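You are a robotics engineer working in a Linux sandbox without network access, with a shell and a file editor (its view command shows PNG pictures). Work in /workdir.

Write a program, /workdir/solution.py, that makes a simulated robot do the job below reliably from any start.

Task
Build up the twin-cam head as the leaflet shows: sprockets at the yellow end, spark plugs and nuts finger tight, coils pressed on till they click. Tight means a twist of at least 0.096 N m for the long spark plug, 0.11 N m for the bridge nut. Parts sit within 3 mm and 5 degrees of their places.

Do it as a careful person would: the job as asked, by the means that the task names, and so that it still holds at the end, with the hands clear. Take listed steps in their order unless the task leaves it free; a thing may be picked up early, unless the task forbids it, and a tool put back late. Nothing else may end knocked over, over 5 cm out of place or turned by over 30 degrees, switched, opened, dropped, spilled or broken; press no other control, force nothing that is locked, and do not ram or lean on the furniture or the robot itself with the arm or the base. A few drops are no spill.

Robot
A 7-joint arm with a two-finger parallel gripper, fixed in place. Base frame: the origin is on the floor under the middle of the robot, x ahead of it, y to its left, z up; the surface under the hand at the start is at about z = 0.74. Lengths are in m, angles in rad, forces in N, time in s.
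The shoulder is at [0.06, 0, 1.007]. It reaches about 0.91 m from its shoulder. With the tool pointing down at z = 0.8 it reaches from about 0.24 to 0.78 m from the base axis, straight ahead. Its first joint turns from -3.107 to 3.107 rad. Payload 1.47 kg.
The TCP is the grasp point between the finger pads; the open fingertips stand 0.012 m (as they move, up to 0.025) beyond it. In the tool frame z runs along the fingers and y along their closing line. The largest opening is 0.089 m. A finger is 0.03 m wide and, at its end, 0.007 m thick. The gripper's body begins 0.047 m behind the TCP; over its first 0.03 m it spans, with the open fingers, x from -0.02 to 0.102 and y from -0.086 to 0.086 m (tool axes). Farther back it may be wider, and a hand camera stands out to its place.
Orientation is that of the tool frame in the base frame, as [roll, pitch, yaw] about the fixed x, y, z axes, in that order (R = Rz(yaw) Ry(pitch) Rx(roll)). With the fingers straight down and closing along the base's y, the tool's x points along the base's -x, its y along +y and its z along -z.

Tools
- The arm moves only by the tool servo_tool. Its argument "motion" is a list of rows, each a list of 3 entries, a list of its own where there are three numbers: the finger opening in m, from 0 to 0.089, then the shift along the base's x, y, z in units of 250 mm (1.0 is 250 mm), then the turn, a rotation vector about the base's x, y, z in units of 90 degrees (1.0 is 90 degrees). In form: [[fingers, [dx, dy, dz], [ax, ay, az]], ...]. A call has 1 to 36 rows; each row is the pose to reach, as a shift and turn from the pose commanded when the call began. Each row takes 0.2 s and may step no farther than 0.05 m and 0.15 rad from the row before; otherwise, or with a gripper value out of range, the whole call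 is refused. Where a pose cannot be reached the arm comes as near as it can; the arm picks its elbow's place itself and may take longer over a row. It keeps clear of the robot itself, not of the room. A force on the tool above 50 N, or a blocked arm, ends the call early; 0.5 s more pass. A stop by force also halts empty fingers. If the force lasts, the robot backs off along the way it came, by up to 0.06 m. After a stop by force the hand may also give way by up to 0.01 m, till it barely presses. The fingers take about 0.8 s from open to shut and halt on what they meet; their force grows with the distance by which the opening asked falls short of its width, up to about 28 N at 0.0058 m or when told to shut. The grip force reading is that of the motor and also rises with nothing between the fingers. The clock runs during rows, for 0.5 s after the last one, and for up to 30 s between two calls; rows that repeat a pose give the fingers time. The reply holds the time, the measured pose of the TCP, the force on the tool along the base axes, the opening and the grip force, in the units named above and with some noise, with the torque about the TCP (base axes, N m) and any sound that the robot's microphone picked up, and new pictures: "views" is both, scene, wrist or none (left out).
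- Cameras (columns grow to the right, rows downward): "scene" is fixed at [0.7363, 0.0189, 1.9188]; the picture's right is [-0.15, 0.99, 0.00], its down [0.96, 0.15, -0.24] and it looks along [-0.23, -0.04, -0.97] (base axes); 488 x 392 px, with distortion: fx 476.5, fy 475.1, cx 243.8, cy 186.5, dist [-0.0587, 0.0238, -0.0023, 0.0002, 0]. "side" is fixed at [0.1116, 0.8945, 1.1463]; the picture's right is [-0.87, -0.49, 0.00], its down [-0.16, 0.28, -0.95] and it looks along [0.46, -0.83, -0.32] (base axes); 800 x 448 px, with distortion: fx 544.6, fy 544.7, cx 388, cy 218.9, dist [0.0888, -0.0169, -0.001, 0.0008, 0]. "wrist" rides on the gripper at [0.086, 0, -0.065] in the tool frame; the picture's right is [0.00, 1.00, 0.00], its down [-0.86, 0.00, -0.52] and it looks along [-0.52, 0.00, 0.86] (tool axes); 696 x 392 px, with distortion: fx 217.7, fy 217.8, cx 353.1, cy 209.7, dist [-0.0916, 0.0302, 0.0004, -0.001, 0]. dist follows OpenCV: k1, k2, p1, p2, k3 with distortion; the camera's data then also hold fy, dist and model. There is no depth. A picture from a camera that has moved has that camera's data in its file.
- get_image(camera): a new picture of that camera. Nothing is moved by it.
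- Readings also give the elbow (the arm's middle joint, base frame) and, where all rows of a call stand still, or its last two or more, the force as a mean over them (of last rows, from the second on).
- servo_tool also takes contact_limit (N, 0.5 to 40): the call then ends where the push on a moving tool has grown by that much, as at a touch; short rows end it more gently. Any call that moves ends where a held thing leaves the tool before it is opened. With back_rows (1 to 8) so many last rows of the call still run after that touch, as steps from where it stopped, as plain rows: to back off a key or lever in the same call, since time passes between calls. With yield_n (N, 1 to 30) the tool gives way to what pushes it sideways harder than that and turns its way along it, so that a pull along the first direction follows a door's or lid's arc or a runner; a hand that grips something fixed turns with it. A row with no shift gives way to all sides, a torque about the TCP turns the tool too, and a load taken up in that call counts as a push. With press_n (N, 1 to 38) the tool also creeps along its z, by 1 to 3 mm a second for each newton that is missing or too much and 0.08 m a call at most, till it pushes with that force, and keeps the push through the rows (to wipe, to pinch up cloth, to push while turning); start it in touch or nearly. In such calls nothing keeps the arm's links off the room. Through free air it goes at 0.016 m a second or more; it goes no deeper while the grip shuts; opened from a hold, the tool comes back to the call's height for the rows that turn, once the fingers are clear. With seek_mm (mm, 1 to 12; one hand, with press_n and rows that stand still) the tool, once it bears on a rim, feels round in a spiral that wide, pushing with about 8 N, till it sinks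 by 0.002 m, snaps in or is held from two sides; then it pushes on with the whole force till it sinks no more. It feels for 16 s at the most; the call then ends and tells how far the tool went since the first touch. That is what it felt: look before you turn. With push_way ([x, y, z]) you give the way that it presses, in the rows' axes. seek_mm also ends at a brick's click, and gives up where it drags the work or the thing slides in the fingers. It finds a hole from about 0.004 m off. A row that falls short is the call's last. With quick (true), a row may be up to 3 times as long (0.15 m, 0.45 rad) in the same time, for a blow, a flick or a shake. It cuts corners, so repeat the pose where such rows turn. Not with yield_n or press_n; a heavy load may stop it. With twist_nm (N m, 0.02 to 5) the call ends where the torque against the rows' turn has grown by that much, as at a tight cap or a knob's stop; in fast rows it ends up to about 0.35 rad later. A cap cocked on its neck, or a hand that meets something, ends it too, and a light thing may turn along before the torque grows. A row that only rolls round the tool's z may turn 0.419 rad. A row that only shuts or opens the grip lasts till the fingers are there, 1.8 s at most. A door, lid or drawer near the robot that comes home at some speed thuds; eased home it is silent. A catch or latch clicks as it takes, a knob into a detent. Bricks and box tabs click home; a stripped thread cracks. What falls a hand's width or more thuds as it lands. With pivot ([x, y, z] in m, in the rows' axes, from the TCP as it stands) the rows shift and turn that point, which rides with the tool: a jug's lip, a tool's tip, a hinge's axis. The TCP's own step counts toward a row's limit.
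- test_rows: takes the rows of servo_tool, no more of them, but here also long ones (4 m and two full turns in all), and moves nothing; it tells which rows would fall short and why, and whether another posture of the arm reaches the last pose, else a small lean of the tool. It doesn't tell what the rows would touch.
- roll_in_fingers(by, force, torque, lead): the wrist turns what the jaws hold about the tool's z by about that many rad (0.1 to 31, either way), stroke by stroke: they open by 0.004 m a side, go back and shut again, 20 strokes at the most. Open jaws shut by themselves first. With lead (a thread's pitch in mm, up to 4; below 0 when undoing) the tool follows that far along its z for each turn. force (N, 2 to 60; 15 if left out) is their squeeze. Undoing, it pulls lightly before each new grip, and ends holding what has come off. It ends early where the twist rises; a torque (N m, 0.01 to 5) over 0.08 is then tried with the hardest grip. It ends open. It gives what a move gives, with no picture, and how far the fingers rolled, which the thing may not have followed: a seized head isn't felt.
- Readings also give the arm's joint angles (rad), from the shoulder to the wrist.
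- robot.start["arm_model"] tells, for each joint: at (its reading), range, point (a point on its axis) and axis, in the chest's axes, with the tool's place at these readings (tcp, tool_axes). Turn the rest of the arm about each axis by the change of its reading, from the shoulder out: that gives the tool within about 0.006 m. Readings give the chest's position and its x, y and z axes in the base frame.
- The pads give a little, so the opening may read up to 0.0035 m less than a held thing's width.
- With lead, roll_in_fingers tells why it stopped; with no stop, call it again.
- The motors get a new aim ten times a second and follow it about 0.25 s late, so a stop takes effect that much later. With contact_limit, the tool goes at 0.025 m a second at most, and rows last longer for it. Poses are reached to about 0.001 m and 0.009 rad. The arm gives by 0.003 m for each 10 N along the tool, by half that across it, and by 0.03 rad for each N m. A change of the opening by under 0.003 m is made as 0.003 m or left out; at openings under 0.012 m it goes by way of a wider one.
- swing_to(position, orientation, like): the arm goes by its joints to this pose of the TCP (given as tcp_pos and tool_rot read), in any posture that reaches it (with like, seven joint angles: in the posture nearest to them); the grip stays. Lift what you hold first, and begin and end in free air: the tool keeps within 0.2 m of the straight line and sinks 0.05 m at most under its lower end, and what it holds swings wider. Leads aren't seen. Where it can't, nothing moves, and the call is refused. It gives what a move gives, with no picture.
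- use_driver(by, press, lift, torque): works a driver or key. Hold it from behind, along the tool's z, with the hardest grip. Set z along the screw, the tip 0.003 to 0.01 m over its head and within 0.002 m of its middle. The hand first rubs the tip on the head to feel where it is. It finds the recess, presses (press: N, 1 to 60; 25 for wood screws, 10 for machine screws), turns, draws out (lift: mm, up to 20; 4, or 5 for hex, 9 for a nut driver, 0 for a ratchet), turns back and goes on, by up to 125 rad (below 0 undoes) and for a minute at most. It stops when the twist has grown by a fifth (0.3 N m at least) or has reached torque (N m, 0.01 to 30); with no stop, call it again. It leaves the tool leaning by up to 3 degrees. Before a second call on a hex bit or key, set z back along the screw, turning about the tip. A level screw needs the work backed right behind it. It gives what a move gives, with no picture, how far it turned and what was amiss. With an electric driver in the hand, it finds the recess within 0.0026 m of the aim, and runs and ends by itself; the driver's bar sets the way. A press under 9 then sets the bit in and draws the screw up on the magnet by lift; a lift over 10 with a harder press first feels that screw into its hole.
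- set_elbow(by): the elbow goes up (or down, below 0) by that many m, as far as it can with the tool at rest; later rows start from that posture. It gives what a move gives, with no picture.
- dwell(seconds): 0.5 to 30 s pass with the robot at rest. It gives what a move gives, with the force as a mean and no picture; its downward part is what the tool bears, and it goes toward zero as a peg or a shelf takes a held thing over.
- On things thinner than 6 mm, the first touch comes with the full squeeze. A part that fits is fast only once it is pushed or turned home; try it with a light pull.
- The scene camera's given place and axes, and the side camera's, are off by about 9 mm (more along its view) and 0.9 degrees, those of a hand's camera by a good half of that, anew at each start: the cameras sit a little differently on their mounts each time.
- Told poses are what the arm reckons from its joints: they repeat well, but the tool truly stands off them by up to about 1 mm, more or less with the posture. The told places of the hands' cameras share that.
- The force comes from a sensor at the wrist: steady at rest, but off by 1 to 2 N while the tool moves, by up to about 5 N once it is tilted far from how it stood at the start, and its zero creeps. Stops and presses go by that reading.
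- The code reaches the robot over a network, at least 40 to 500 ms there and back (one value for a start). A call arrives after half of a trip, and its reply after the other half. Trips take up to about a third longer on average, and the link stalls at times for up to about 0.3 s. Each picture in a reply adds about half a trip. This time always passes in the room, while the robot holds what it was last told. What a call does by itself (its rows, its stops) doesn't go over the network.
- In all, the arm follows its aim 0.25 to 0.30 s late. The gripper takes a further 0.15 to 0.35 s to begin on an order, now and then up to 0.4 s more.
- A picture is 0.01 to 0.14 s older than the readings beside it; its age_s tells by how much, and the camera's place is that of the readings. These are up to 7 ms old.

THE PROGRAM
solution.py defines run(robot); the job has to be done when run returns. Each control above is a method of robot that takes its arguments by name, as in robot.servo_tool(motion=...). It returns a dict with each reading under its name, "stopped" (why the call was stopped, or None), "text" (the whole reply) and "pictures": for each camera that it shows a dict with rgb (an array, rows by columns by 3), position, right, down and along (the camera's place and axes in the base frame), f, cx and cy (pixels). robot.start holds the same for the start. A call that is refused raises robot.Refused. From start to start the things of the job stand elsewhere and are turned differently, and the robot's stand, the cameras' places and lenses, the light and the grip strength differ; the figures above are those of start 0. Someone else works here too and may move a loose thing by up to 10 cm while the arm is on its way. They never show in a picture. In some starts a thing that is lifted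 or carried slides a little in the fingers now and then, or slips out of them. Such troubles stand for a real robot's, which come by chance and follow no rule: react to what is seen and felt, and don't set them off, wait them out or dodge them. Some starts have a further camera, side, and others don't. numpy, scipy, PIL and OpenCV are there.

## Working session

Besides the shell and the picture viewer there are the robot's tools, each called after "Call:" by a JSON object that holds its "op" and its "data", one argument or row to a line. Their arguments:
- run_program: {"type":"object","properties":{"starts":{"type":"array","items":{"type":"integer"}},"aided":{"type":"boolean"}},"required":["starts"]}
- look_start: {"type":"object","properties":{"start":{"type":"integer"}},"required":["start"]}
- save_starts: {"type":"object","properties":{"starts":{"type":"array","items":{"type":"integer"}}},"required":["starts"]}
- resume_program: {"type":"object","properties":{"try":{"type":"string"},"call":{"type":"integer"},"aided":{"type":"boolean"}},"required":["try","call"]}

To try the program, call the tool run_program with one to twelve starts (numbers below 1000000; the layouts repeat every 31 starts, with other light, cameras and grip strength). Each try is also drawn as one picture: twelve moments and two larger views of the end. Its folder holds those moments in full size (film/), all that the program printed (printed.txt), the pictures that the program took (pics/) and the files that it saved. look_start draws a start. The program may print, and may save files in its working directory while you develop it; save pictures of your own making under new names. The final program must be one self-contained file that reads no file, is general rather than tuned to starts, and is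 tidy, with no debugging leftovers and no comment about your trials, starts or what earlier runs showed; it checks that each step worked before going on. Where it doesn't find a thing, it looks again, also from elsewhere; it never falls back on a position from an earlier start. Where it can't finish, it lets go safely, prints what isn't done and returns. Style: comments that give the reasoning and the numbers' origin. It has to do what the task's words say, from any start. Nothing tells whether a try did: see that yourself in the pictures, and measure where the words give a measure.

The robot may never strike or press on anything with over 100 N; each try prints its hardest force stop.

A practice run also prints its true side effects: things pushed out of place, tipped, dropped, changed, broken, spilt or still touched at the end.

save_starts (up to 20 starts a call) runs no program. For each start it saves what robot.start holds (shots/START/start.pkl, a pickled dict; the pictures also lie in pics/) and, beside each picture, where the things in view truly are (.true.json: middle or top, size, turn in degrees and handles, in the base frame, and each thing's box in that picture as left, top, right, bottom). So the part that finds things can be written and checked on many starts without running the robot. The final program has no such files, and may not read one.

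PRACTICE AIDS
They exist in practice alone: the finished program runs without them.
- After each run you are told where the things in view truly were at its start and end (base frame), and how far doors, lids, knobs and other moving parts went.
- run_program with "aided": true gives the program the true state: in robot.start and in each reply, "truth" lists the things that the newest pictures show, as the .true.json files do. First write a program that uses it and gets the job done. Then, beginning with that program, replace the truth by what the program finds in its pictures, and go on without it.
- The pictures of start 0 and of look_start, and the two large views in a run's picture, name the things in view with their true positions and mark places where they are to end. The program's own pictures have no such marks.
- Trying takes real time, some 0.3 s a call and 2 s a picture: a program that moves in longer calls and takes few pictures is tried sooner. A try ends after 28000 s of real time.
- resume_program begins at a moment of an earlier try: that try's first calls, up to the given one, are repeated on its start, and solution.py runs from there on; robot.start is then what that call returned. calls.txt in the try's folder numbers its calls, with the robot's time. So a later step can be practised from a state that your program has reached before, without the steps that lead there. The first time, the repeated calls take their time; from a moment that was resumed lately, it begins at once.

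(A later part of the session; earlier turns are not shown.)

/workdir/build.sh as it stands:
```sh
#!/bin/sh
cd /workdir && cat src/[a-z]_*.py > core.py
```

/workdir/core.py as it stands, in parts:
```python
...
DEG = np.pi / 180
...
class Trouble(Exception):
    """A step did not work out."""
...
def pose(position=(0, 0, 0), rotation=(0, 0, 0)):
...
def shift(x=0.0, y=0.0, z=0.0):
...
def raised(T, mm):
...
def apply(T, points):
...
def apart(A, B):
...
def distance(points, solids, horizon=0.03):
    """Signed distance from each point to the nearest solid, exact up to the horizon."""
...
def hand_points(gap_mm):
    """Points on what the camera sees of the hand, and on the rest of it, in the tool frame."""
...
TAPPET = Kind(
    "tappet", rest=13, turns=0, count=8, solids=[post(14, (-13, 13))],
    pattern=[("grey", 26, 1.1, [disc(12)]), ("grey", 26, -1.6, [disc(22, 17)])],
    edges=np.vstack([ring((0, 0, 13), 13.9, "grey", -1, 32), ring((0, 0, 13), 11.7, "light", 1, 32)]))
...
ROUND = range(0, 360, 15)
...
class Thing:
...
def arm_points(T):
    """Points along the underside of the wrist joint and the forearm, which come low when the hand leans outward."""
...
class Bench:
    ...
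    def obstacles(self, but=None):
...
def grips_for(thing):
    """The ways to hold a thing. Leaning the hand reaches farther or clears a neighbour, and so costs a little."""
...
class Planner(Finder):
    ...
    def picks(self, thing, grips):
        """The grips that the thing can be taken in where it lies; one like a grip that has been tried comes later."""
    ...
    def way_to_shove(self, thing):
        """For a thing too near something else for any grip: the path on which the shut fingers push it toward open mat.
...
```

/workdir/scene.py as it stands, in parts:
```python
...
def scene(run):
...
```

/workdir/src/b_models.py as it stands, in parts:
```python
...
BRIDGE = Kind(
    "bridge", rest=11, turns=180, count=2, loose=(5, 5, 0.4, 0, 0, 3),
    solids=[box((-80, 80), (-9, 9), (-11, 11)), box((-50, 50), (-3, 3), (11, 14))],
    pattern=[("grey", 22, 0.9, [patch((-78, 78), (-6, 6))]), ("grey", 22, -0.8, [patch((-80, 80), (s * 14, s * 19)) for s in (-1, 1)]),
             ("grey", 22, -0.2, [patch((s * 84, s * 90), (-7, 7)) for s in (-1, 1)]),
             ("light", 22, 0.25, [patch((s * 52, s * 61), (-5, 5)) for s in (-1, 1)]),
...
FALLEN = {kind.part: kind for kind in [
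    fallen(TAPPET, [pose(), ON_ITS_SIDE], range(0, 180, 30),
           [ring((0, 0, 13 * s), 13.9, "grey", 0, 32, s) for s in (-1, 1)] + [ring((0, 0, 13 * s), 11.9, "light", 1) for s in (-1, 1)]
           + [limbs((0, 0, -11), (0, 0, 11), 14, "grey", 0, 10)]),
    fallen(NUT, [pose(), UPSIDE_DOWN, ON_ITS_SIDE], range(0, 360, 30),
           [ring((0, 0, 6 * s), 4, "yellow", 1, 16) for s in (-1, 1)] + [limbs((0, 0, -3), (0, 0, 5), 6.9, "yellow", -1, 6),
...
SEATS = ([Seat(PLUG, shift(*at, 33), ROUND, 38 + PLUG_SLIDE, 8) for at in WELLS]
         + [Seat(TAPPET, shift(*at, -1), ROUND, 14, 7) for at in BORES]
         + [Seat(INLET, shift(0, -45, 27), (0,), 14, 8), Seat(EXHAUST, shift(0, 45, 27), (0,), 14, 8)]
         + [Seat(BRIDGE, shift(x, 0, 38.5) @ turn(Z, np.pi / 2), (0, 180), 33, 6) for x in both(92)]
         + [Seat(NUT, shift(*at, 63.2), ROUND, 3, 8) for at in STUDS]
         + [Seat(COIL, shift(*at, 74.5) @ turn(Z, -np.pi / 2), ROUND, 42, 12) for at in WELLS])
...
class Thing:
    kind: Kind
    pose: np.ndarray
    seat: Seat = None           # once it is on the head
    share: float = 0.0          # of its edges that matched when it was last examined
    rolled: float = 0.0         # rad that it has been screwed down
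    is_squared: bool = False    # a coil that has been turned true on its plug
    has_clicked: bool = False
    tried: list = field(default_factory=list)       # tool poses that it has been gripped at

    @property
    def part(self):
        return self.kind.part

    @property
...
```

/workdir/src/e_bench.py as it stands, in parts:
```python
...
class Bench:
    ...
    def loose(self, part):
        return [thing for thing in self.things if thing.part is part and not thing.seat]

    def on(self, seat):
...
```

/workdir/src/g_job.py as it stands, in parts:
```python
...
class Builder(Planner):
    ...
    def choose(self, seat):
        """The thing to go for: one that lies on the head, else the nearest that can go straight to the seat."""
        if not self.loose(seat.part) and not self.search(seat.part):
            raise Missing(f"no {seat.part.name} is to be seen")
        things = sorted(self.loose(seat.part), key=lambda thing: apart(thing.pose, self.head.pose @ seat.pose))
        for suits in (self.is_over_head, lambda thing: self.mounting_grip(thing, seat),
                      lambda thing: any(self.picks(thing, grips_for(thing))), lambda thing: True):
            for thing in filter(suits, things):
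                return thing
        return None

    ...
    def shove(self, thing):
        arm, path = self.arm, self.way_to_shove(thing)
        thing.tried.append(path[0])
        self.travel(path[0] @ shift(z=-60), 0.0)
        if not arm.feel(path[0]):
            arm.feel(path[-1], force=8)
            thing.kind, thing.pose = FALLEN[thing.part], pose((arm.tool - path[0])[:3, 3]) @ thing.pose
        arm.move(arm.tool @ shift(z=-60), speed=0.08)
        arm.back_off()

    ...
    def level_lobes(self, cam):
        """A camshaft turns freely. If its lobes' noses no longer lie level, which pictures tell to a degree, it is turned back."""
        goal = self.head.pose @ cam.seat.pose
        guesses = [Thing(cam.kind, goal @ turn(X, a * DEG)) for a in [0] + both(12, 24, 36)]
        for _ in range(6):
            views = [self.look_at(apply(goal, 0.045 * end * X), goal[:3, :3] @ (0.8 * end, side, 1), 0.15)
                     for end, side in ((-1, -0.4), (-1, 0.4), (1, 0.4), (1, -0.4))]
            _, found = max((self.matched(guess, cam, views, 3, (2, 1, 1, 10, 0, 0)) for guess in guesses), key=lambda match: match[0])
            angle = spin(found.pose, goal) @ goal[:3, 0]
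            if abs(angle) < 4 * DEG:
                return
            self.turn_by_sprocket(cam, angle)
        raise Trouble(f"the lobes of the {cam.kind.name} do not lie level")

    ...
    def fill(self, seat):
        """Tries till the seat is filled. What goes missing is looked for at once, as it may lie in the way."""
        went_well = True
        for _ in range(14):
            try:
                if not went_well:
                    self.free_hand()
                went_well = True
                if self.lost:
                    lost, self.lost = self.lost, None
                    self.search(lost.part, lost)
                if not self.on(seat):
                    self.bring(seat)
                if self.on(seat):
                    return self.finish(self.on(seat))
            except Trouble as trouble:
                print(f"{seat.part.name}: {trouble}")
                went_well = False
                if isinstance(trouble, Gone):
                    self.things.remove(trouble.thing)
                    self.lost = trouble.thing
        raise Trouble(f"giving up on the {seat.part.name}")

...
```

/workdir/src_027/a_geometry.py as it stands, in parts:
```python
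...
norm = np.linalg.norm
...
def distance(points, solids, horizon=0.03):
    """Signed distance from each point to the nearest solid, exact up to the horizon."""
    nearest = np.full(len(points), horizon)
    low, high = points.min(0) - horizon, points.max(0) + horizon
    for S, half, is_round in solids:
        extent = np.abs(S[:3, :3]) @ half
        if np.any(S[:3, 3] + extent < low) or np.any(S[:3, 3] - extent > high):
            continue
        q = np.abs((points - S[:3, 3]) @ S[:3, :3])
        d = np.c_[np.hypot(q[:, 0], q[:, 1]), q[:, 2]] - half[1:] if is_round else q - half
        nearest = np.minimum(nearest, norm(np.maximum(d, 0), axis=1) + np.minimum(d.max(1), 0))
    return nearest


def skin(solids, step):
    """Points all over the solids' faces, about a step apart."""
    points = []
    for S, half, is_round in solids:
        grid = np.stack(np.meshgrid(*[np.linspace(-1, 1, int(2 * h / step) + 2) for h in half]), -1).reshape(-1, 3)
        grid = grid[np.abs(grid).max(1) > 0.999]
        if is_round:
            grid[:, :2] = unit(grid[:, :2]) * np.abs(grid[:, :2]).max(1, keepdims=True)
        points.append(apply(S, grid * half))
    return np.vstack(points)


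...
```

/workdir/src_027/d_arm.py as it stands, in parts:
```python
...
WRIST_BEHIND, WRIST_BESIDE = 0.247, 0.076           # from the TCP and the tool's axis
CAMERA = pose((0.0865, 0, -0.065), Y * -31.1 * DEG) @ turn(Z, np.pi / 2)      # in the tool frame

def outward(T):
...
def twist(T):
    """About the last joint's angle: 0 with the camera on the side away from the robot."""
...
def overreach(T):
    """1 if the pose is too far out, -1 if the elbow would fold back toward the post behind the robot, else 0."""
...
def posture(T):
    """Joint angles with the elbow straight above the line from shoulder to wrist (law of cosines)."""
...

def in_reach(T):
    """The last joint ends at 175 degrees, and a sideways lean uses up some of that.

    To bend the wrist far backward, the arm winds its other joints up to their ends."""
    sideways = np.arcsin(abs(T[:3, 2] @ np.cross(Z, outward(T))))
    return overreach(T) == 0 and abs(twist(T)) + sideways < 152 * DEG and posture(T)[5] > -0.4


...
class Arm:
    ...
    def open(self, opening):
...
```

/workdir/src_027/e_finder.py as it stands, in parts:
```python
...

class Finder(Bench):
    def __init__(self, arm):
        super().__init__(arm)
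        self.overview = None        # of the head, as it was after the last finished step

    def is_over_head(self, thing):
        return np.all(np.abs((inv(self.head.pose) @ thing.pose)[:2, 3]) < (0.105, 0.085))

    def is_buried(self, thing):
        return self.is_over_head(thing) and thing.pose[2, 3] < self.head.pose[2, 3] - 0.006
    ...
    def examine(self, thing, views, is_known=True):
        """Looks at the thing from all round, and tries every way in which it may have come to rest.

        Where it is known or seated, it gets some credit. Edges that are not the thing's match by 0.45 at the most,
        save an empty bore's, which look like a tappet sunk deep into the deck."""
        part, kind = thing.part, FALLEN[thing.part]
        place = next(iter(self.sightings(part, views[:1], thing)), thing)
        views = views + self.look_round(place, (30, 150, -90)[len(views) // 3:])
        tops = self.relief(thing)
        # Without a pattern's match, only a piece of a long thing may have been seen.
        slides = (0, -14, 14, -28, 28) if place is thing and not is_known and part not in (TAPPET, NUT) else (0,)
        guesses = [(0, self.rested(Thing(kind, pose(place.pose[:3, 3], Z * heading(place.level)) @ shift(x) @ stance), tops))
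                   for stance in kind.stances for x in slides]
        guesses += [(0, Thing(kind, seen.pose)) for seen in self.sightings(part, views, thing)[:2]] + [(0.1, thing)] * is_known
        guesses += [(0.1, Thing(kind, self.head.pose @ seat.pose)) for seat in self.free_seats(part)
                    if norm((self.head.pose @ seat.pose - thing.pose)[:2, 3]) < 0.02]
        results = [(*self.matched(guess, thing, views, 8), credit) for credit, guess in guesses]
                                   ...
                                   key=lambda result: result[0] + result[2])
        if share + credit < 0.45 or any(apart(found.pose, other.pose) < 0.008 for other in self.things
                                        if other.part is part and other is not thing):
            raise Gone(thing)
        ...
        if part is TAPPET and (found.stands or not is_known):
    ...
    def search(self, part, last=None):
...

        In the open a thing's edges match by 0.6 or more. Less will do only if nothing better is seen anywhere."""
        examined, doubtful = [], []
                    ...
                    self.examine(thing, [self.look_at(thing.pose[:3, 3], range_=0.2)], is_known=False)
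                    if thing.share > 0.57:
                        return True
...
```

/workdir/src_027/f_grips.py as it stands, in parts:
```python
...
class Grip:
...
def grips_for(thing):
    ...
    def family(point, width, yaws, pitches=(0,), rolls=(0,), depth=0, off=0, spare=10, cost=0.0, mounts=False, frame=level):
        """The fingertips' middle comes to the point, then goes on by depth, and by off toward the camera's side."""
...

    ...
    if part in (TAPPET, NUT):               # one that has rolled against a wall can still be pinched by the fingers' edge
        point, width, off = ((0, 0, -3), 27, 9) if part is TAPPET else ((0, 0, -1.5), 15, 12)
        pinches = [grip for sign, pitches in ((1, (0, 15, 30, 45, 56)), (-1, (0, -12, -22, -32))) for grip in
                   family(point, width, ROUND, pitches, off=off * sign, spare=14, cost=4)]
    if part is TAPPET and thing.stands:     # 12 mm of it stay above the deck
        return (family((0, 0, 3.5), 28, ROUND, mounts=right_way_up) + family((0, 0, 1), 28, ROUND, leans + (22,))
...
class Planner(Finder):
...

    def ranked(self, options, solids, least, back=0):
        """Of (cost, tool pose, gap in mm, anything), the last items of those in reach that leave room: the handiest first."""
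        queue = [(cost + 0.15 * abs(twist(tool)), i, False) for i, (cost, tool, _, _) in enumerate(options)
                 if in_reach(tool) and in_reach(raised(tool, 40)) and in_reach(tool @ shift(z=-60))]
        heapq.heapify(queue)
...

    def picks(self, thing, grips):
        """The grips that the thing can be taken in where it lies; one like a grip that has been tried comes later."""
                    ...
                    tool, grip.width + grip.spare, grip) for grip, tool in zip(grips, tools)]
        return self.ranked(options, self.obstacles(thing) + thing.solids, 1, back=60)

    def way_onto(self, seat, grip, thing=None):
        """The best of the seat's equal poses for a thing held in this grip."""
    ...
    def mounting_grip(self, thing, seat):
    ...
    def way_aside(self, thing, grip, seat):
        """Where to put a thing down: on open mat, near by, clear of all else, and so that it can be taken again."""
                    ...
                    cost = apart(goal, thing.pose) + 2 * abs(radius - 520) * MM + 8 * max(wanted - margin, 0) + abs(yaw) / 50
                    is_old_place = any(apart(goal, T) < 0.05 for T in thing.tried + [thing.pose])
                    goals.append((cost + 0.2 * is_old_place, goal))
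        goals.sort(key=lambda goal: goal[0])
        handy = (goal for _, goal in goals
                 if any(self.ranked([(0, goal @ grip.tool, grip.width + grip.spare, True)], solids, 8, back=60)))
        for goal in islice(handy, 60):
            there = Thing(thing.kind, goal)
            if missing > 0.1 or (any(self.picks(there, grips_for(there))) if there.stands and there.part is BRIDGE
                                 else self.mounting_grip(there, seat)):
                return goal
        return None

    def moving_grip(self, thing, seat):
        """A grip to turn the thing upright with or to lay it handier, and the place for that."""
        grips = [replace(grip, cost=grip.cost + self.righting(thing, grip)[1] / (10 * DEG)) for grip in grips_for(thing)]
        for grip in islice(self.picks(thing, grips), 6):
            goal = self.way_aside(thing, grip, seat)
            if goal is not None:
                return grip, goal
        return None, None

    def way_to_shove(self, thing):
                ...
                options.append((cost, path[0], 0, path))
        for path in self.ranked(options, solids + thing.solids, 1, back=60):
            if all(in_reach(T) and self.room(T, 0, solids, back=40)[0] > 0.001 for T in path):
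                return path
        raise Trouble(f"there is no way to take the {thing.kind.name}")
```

```bash
cd /workdir && grep -A8 "^eye" runs/030_start45/log.txt | grep -i cam; cat > d6b.py <<'E'
from scene import *
import random,collections
random.seed(int(sys.argv[1])); t0=time.time()
res=collections.Counter()
parts={'p':(PLUG,0),'t':(TAPPET,2),'b':(BRIDGE,12),'n':(NUT,14),'c':(COIL,18)}
for run in sys.argv[4:]:
    b=scene(run); allthings=list(b.things)
    for part,first in [parts[c] for c in sys.argv[2]]:
        done={s.part for s in SEATS[:first]}; fails=[]
        b.things=[t for t in allthings if t.part not in done and t.part is not part]+[Thing(s.part,b.head.pose@s.pose,s) for s in SEATS[:first]]
        n=0
        while n<int(sys.argv[3]):
            st=FALLEN[part].stances
            T=pose(b.head.pose[:3,3]+(random.uniform(-.2,.13),random.uniform(-.3,.3),0),Z*random.random()*6.28)@(random.choice(st) if random.random()<.5 else st[0])
            T=raised(T,(b.table-apply(T,part.hull)[:,2].min())/MM)
            if not 0<distance(apply(T,part.hull),b.head.solids).min()<.02 or distance(apply(T,part.hull),b.obstacles()).min()<0: continue
            n+=1; th=Thing(FALLEN[part],T)
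            can=lambda:any(b.picks(th,grips_for(th),*([] if not hasattr(core,'FULL_TWIST') else [FULL_TWIST])))
            r=can(); steps=[]
            where=[int(x) for x in np.round(apply(inv(b.head.pose),T[:3,3])*1000)[:2]]
            while not r and len(steps)<3:
                try: path=b.way_to_shove(th)
                except Trouble: break
                step=(path[-1]-path[0])[:3,3]; th.pose=pose(step)@th.pose; steps.append(round(norm(step)*1000)); r=can()
            if not r: fails.append((*where,'S' if th.stands else 'L'))
            res[part.name,'fail' if not r else 'shove' if steps else 'grip']+=1
        print(run[9:],np.round(b.head.pose[:2,3],2),part.name,*fails,flush=True)
print(sorted(res.items()),round(time.time()-t0))
E
python3 d6b.py 1 tn 12 030_start39 030_start41 030_start43 030_start45 030_start47
```

```text
    inlet camshaft [ 0.6197 -0.2452  0.7834] -90
    exhaust camshaft [ 0.8106 -0.3804  0.7752] 98
39 [ 0.57 -0.  ] tappet
39 [ 0.57 -0.  ] nut (-31, -101, 'S') (-51, -110, 'S') (130, -73, 'S') (113, -11, 'L') (70, 103, 'S') (-133, 10, 'S') (-113, -68, 'L') (-95, 100, 'S') (128, 80, 'L') (-54, 109, 'S') (-127, -23, 'S')
41 [ 0.57 -0.2 ] tappet (-100, -111, 'S') (-23, 101, 'L') (-130, -21, 'L') (83, 100, 'S')
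Still running in the background as job /tmp/bash_jobs.1000/466954108367 (pid 5547).
```

```bash
cd /workdir && kill -- -$(cat /tmp/bash_jobs.1000/466954108367/pid); python3 - <<'E'
def sub(f,a,b):
    s=open(f).read(); assert s.count(a)==1,(f,a,s.count(a)); open(f,'w').write(s.replace(a,b))
f='src/d_arm.py'
sub(f,'''def in_reach(T):
    """The last joint ends at 175 degrees, and a sideways lean uses up some of that.

    To bend the wrist far backward, the arm winds its other joints up to their ends."""
    sideways = np.arcsin(abs(T[:3, 2] @ np.cross(Z, outward(T))))
    return overreach(T) == 0 and abs(twist(T)) + sideways < 152 * DEG and posture(T)[5] > -0.4
''','''def in_reach(T, most_twist=EASY_TWIST):
    """A sideways lean uses up some of the last joint's range.

    To bend the wrist far backward, the arm winds its other joints up to their ends."""
    sideways = np.arcsin(abs(T[:3, 2] @ np.cross(Z, outward(T))))
    return overreach(T) == 0 and abs(twist(T)) + sideways < most_twist * DEG and posture(T)[5] > -0.4
''')
sub(f,'''CAMERA = pose(''','''EASY_TWIST, FULL_TWIST = 152, 173                   # degrees; near the last joint's end at 175 the elbow swings out
CAMERA = pose(''')
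f='src/f_grips.py'
sub(f,'''        point, width, off = ((0, 0, -3), 27, 9) if part is TAPPET else ((0, 0, -1.5), 15, 12)
        pinches = [grip for sign, pitches in ((1, (0, 15, 30, 45, 56)), (-1, (0, -12, -22, -32))) for grip in
                   family(point, width, ROUND, pitches, off=off * sign, spare=14, cost=4)]
''','''        width, half, edge_off = (27, 13, 9) if part is TAPPET else (15, 6 if thing.stands else 7, 12)
        pinches = []
        for pitch, off in product((0, 15, 30, 45, 56, -12, -22, -32), (edge_off, 0, -edge_off)):
            # The fingers' lowest corner has to clear the table.
            height = max(-half / 4, 1.8 - half + (15 - off * np.sign(pitch)) * np.sin(abs(pitch) * DEG))
            if height < (half - 3 if thing.stands else half / 4):
                pinches += family((0, 0, height), width, ROUND, (pitch,), off=off, spare=9 if thing.stands else 14,
                                  cost=4 + abs(pitch) / 30 + height / half)
''')
sub(f,'''    def ranked(self, options, solids, least, back=0):''','''    def ranked(self, options, solids, least, back=0, most_twist=EASY_TWIST):''')
sub(f,'''                 if in_reach(tool) and in_reach(raised(tool, 40)) and in_reach(tool @ shift(z=-60))]''',
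'''                 if all(in_reach(T, most_twist) for T in (tool, raised(tool, 40), tool @ shift(z=-60)))]''')
sub(f,'''    def picks(self, thing, grips):''','''    def picks(self, thing, grips, most_twist=EASY_TWIST):''')
sub(f,'''thing.solids, 1, back=60)

    def way_onto''','''thing.solids, 1, 60, most_twist)

    def way_onto''')
sub(f,'''        for grip in islice(self.picks(thing, grips), 6):
            goal = self.way_aside(thing, grip, seat)
            if goal is not None:
                return grip, goal
''','''        for most_twist in (EASY_TWIST, FULL_TWIST):
            for grip in islice(self.picks(thing, grips, most_twist), 6):
                goal = self.way_aside(thing, grip, seat)
                if goal is not None:
                    return grip, goal
''')
sub(f,'''solids + thing.solids, 1, back=60):
            if all(in_reach(T) and''','''solids + thing.solids, 1, 60, FULL_TWIST):
            if all(in_reach(T, FULL_TWIST) and''')
E
./build.sh; timeout 500 python3 -m cProfile -o /tmp/p.out d6b.py 1 n 8 030_start39 ; python3 -c "
import pstats; pstats.Stats('/tmp/p.out').sort_stats('cumtime').print_stats(16)" | tail -22 | cut -c1-140
```

```text
39 [ 0.57 -0.  ] nut (-8, 110, 'S') (-55, 96, 'S') (125, -88, 'S')
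[(('nut', 'fail'), 3), (('nut', 'grip'), 5)] 247
   Ordered by: cumulative time
   List reduced from 2552 to 16 due to restriction <16>

   ncalls  tottime  percall  cumtime  percall filename:lineno(function)
    536/1    0.005    0.000  247.589  247.589 {built-in method builtins.exec}
        1    0.006    0.006  247.589  247.589 d6b.py:1(<module>)
       34    0.070    0.002  244.455    7.190 /workdir/core.py:1574(ranked)
     5284    1.941    0.000  235.943    0.045 /workdir/core.py:1565(room)
    20602   61.980    0.003  230.573    0.011 /workdir/core.py:123(distance)
  1770197  156.574    0.000  156.574    0.000 {method 'reduce' of 'numpy.ufunc' objects}
        8    0.001    0.000  147.993   18.499 d6b.py:18(<lambda>)
1304/1136    0.002    0.000  147.765    0.130 {built-in method builtins.any}
   264250    0.144    0.000  110.201    0.000 {method 'max' of 'numpy.ndarray' objects}
        3    0.104    0.035   99.007   33.002 /workdir/core.py:1675(way_to_shove)
     7604    0.008    0.000    8.959    0.001 {built-in method builtins.all}
    18917    0.097    0.000    8.361    0.000 /workdir/core.py:857(in_reach)
    26426    0.010    0.000    8.350    0.000 /workdir/core.py:1577(<genexpr>)
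```

```bash
cd /workdir && python3 - <<'E'
s=open('src/a_geometry.py').read()
i=s.index('    nearest = np.full(len(points), horizon)'); j=s.index('def skin')
s=s[:i]+'''    nearest, points = np.full(len(points), horizon), points.T.copy()
    low, high = points.min(1) - horizon, points.max(1) + horizon
    for S, half, is_round in solids:
        extent = np.abs(S[:3, :3]) @ half
        if max(*(low - S[:3, 3] - extent), *(S[:3, 3] - extent - high)) > 0:
            continue
        q = np.abs(S[:3, :3].T @ (points - S[:3, 3:]))
        d = np.array([np.sqrt(q[0] ** 2 + q[1] ** 2), q[2]]) - half[1:, None] if is_round else q - half[:, None]
        near = np.flatnonzero(d.max(0) < nearest)
        d = d[:, near]
        nearest[near] = np.minimum(nearest[near], norm(np.maximum(d, 0), axis=0) + np.minimum(d.max(0), 0))
    return nearest


'''+s[j:]
open('src/a_geometry.py','w').write(s)
E
./build.sh; timeout 500 python3 -m cProfile -o /tmp/p.out d6b.py 1 n 8 030_start39 ; python3 -c "
import pstats; pstats.Stats('/tmp/p.out').sort_stats('cumtime').print_stats(10)" | tail -12 | cut -c1-110
```

```text
39 [ 0.57 -0.  ] nut (-8, 110, 'S') (-55, 96, 'S') (125, -88, 'S')
[(('nut', 'fail'), 3), (('nut', 'grip'), 5)] 42
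    536/1    0.005    0.000   42.605   42.605 {built-in method builtins.exec}
        1    0.005    0.005   42.605   42.605 d6b.py:1(<module>)
       34    0.051    0.002   40.048    1.178 /workdir/core.py:1576(ranked)
     5284    1.859    0.000   30.862    0.006 /workdir/core.py:1567(room)
    20602   18.547    0.001   25.697    0.001 /workdir/core.py:123(distance)
        8    0.001    0.000   24.103    3.013 d6b.py:18(<lambda>)
1304/1136    0.001    0.000   23.873    0.021 {built-in method builtins.any}
        3    0.099    0.033   17.876    5.959 /workdir/core.py:1677(way_to_shove)
     7604    0.007    0.000    8.708    0.001 {built-in method builtins.all}
    18917    0.094    0.000    8.583    0.000 /workdir/core.py:859(in_reach)
```

```bash
cd /workdir && cat > d24.py <<'E'
from scene import *
def why(T):
    sideways = np.arcsin(abs(T[:3, 2] @ np.cross(Z, outward(T))))
    return f"o{overreach(T)} t{(abs(twist(T)) + sideways)/DEG:.0f} q6 {posture(T)[5]:.2f}"
def near(b,th,n=4):
  out=[]
  for g in grips_for(th):
    T=th.pose@g.tool
    if not all(in_reach(A,FULL_TWIST) for A in (T,raised(T,40),T@shift(z=-60))): continue
    pts=np.vstack([apply(T, np.vstack(hand_points(round(g.width+g.spare)))), arm_points(T)])
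    if pts[:,2].min()<b.table+.001: continue
    d=distance(pts,b.obstacles(th)+th.solids); i=d.argmin()
    out.append(((d<.001).sum(),d[i],T,pts[i],g))
  for k,d,T,p,g in sorted(out,key=lambda o:o[0])[:n]:
    print('  ',k,round(d*1000,1),np.round(T[:3,2],2),round(twist(T)/DEG),'hand pt',np.round(apply(inv(T),p)*1000),'hits',min(b.things+[b.head,th],key=lambda o:distance(p[None],o.solids)[0]).kind.name)
if __name__=='__main__':
  b=scene(sys.argv[1]); first=14; part=NUT
  done={s.part for s in SEATS[:first]}
  b.things=[t for t in b.things if t.part not in done and t.part is not part]+[Thing(s.part,b.head.pose@s.pose,s) for s in SEATS[:first]]
  print([ (t.kind.name,np.round(apply(inv(b.head.pose),t.pose[:3,3])*1000)) for t in b.things[:4]])
  for at in eval(sys.argv[2]):
    print(at); near(b,Thing(FALLEN[NUT],b.head.pose@shift(*at,-74)))
E
python3 d24.py 030_start39 "[(-8,110),(-55,96),(125,-88)]"
```

```text
[('leaflet', array([ 39., 211., -80.])), ('tray', array([-300.,   68.,  -80.])), ('cradle', array([318.,  72., -80.])), ('rack', array([ 249., -151.,  -80.]))]
(-8, 110)
   2 0.0 [-0. -0. -1.] 15 hand pt [-26.  52. -47.] hits head
   2 0.0 [-0. -0. -1.] 1 hand pt [-62. -12. -78.] hits exhaust camshaft
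   2 -1.5 [-0.18  0.1  -0.98] 29 hand pt [110. -18. -50.] hits leaflet
   3 -0.6 [ 0. -0. -1.] -14 hand pt [-62.  12. -78.] hits exhaust camshaft
(-55, 96)
   10 -4.1 [-0.2   0.05 -0.98] 19 hand pt [110. -18. -50.] hits leaflet
   38 -10.2 [-0.18  0.1  -0.98] 34 hand pt [-15.  60. -27.] hits head
   40 -4.4 [-0.2  -0.05 -0.98] -9 hand pt [110.  12. -63.] hits leaflet
   44 -4.5 [-0.21  0.   -0.98] 5 hand pt [110.   6. -57.] hits leaflet
(125, -88)
   4 -2.5 [ 0.32  0.19 -0.93] 135 hand pt [-62.  -0. -78.] hits inlet camshaft
   4 -2.1 [ 0.27  0.26 -0.93] 119 hand pt [-62.  -6. -78.] hits inlet camshaft
   5 -3.4 [ 0.22  0.8  -0.56] -96 hand pt [-62. -18. -78.] hits rack
   6 -2.8 [ 0.18  0.68 -0.71] -94 hand pt [ 82.  12. -50.] hits inlet camshaft
```

```bash
cd /workdir && sed -i 's/product((0, 15, 30, 45, 56, -12, -22, -32), (edge_off/product((0, 15, 30, 45, 56, -6, -13, -22, -32, -42), (edge_off/' src/f_grips.py && ./build.sh; (OMP_NUM_THREADS=1 OPENBLAS_NUM_THREADS=1 timeout 560 python3 d6b.py 1 n 14 030_start39 030_start41 030_start43 030_start45 030_start47 > /tmp/n.txt &  OMP_NUM_THREADS=1 OPENBLAS_NUM_THREADS=1 timeout 560 python3 d6b.py 1 t 14 030_start39 030_start41 030_start43 030_start45 030_start47 > /tmp/t.txt; wait); cat /tmp/n.txt /tmp/t.txt
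```

```text
39 [ 0.57 -0.  ] nut (-8, 110, 'S') (-55, 96, 'S') (125, -88, 'S') (116, -71, 'L') (113, -11, 'L')
41 [ 0.57 -0.2 ] nut (71, 103, 'S') (-113, -67, 'L') (-95, 100, 'S') (-127, -22, 'S') (32, 97, 'L') (118, 82, 'L') (121, -96, 'L') (104, -93, 'S') (-102, 95, 'S')
43 [ 0.47 -0.1 ] nut (-122, -22, 'S') (-119, -17, 'S') (119, -11, 'S') (83, 100, 'S') (130, -69, 'L') (124, -79, 'S') (125, -7, 'S')
45 [0.62 0.05] nut (86, -92, 'S') (-24, 97, 'S') (-118, 46, 'S') (-120, -12, 'S') (115, -32, 'L') (90, -94, 'L') (124, 35, 'S') (132, -40, 'S')
47 [0.52 0.05] nut (123, -55, 'L') (118, -21, 'S') (-113, 10, 'L') (130, 48, 'L') (126, 38, 'S') (124, -29, 'S')
[(('nut', 'fail'), 35), (('nut', 'grip'), 35)] 303
39 [ 0.57 -0.  ] tappet
41 [ 0.57 -0.2 ] tappet (71, 103, 'S') (-95, 100, 'S')
43 [ 0.47 -0.1 ] tappet
45 [0.62 0.05] tappet (-118, 46, 'S')
47 [0.52 0.05] tappet (123, -55, 'L') (118, -21, 'S') (130, 48, 'L')
[(('tappet', 'fail'), 6), (('tappet', 'grip'), 64)] 99
```

```bash
cd /workdir && python3 - <<'E'
def sub(f,a,b):
    s=open(f).read(); assert s.count(a)==1,(f,a,s.count(a)); open(f,'w').write(s.replace(a,b))
f='src/f_grips.py'
sub(f,'''                    is_old_place = any(apart(goal, T) < 0.05 for T in thing.tried + [thing.pose])
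                    goals.append((cost + 0.2 * is_old_place, goal))
''','''                    times_there = sum(apart(goal, T) < 0.05 for T in thing.tried + [thing.pose])
                    goals.append((cost + 0.3 * times_there, goal))
''')
sub(f,'''        for goal in islice(handy, 60):
            there = Thing(thing.kind, goal)
            if missing > 0.1 or (any(self.picks(there, grips_for(there))) if there.stands and there.part is BRIDGE
                                 else self.mounting_grip(there, seat)):
                return goal
        return None
''','''        return next((goal for goal in islice(handy, 150) if missing > 0.1 or self.is_good_place(thing, goal, seat)), None)

    def is_good_place(self, thing, goal, seat):
        """Whether the thing can be taken on from there, even if it comes to lie some 5 mm and 3 degrees off."""
        for x, y, yaw in ((5, 0, 3), (-3, 4, -3), (-3, -4, 0)):
            there = Thing(thing.kind, shift(x, y) @ pose(goal[:3, 3], Z * yaw * DEG) @ pose(-goal[:3, 3]) @ goal)
            is_on_end = there.part is BRIDGE and there.stands
            if not (any(self.picks(there, grips_for(there))) if is_on_end else self.mounting_grip(there, seat)):
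                return False
        return True
''')
f='src/e_finder.py'
sub(f,'''        Where it is known or seated, it gets some credit. Edges that are not the thing's match by 0.45 at the most,
        save an empty bore's, which look like a tappet sunk deep into the deck."""''',
'''        Where it is known or seated, it gets some credit. An empty bore looks like a tappet sunk deep into the deck.
        What has only been seen from afar may be something else, so it has to match beyond doubt."""''')
sub(f,'''        if share + credit < 0.45 or any(apart(found.pose, other.pose) < 0.008 for other in self.things
                                        if other.part is part and other is not thing):''',
'''        least = SURE if is_known and not (thing.share or thing.tried) else LIKELY
        if share + credit < least or any(apart(found.pose, other.pose) < 0.008 for other in self.things
                                         if other.part is part and other is not thing):''')
sub(f,'''class Finder(Bench):
''','''# Shares of matching edges: a thing in the open scores 0.6 or more, chance edges seldom over 0.45.
SURE, LIKELY = 0.57, 0.45


class Finder(Bench):
''')
sub(f,'''        In the open a thing's edges match by 0.6 or more. Less will do only if nothing better is seen anywhere."""''',
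'''        A doubtful find will do only if nothing better is seen anywhere."""''')
sub(f,'''thing.share > 0.57''','''thing.share > SURE''')
f='src/g_job.py'
sub(f,'''        arm, path = self.arm, self.way_to_shove(thing)
''','''        arm, path = self.arm, self.way_to_shove(thing)
        if path is None:
            thing.refusals += 1
            raise Trouble(f"there is no way to take the {thing.kind.name}")
''')
sub(f,'range(14)','range(20)')
sub(f,'if abs(angle) < 4 * DEG','if abs(angle) < 3.2 * DEG')
sub('src/f_grips.py','''        raise Trouble(f"there is no way to take the {thing.kind.name}")''','''        return None''')
sub('src/e_bench.py','''        return [thing for thing in self.things if thing.part is part and not thing.seat]
''','''        """What cannot be taken may be something else mistaken for the part: it stays an obstacle, and the part is sought anew."""
        return [thing for thing in self.things if thing.part is part and not thing.seat and thing.refusals < 3]
''')
sub('src/b_models.py','''    is_squared: bool''','''    refusals: int = 0           # how often no way was found to take it
    is_squared: bool''')
s=open('d6b.py').read().replace('''                try: path=b.way_to_shove(th)
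                except Trouble: break''','''                path=b.way_to_shove(th)
                if path is None: break'''); open('d6b.py','w').write(s)
E
./build.sh
cat > d25.py <<'E'
"""plans the whole job on surveyed scenes: which things need moving, and whether a place is found"""
from scene import *
for run in sys.argv[1:]:
    b=scene(run); out=[]; t0=time.time()
    for seat in SEATS:
        for k in range(4):
            if not b.loose(seat.part): out.append('MISSING '+seat.part.name); break
            th=b.choose(seat)
            if b.mounting_grip(th,seat):
                th.seat=seat; th.pose=b.head.pose@seat.pose; break
            t1=time.time(); g,goal=b.moving_grip(th,seat)
            if g is None:
                out.append(f'FAIL {th.kind.name} {np.round(th.pose[:2,3],2)} picks {any(b.picks(th,grips_for(th)))}'); th.seat=seat; th.pose=b.head.pose@seat.pose; break
            out.append(f'{th.kind.name[:3]}>{goal[0,3]:.2f},{goal[1,3]:.2f}({time.time()-t1:.0f}s)'); th.pose=goal; th.kind=FALLEN[th.part]
    print(run,round(time.time()-t0),*out,flush=True)
E
export OMP_NUM_THREADS=1 OPENBLAS_NUM_THREADS=1
(timeout 560 python3 d25.py $(cd runs; ls -d 030*) 026_start18 026_start20 024_start19 > /tmp/a.txt 2>&1 & timeout 560 python3 d25.py $(cd runs; ls -d 027*) 026_start35 025_start17 > /tmp/b.txt 2>&1; wait); cat /tmp/a.txt /tmp/b.txt
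```

```text
030_start39 13 tap>0.43,0.41(1s) tap>0.43,0.41(1s) exh>0.51,0.45(1s) coi>0.50,-0.28(1s) coi>0.47,-0.45(1s)
030_start40 12 tap>0.43,0.41(2s) tap>0.43,0.41(1s) coi>0.46,-0.33(1s) coi>0.38,-0.44(1s)
030_start41 9 tap>0.52,0.24(1s) tap>0.52,0.24(2s)
030_start43 10 tap>0.66,0.13(1s) tap>0.43,0.37(1s) coi>0.41,-0.39(1s)
030_start44 10 tap>0.43,0.37(1s) coi>0.50,-0.32(1s) coi>0.47,-0.45(1s)
030_start45 17 tap>0.51,0.20(3s) tap>0.54,0.21(2s) FAIL tappet [ 0.84 -0.46] picks False exh>0.63,-0.41(1s) coi>0.51,-0.41(1s) coi>0.51,-0.41(1s)
030_start46 12 tap>0.46,0.33(1s) tap>0.46,0.33(1s) tap>0.46,0.33(1s) coi>0.40,-0.47(1s)
030_start47 14 tap>0.47,0.41(1s) tap>0.47,0.41(1s) bri>0.48,0.31(3s) coi>0.41,-0.39(1s)
026_start18 8 tap>0.55,0.19(2s) coi>0.63,-0.22(1s)
026_start20 8 exh>0.58,0.38(1s) coi>0.40,-0.58(1s)
024_start19 27 tap>0.54,0.21(1s) tap>0.54,0.21(1s) tap>0.54,0.21(5s) bri>0.43,0.04(2s) bri>0.48,0.11(1s) coi>0.45,-0.54(1s)
027_start31 12 tap>0.51,0.26(2s) tap>0.51,0.26(1s) tap>0.51,0.26(1s) coi>0.52,-0.30(1s)
027_start32 14 tap>0.39,0.36(1s) tap>0.39,0.36(1s) exh>0.69,-0.24(1s) bri>0.46,0.23(1s) coi>0.40,-0.47(1s)
027_start33 12 tap>0.46,0.33(1s) tap>0.46,0.33(2s) tap>0.46,0.33(1s) coi>0.41,-0.43(1s)
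027_start34 13 tap>0.43,0.37(1s) tap>0.43,0.37(1s) tap>0.43,0.37(1s) tap>0.43,0.37(1s) coi>0.49,-0.48(1s)
027_start36 15 tap>0.55,-0.19(2s) tap>0.47,0.41(1s) exh>0.71,-0.25(1s) coi>0.40,-0.47(1s) coi>0.40,-0.47(1s)
027_start37 10 tap>0.50,0.28(1s) nut>0.53,0.15(1s)
027_start38 11 tap>0.55,0.16(2s) tap>0.30,0.46(2s) coi>0.37,-0.42(1s)
027_start42 10 exh>0.73,-0.30(1s) coi>0.41,-0.39(1s) coi>0.39,-0.40(1s)
026_start35 13 tap>0.48,0.09(2s) tap>0.51,0.41(1s) bri>0.50,0.32(1s) coi>0.58,-0.26(1s) coi>0.54,-0.43(1s)
025_start17 10 exh>0.51,0.41(1s) coi>0.50,-0.54(1s) coi>0.45,-0.54(1s)
```

```bash
cd /workdir && ./build.sh && wc -l core.py && cat solution.py && timeout 550 python3 mock.py 017_start1 2>&1 | tail -5
```

```text
2088 core.py
import sys; sys.path.insert(0,'/workdir')
import dev
def run(robot): dev.main(robot)
The head is built up.
sim 1518 real 35
```

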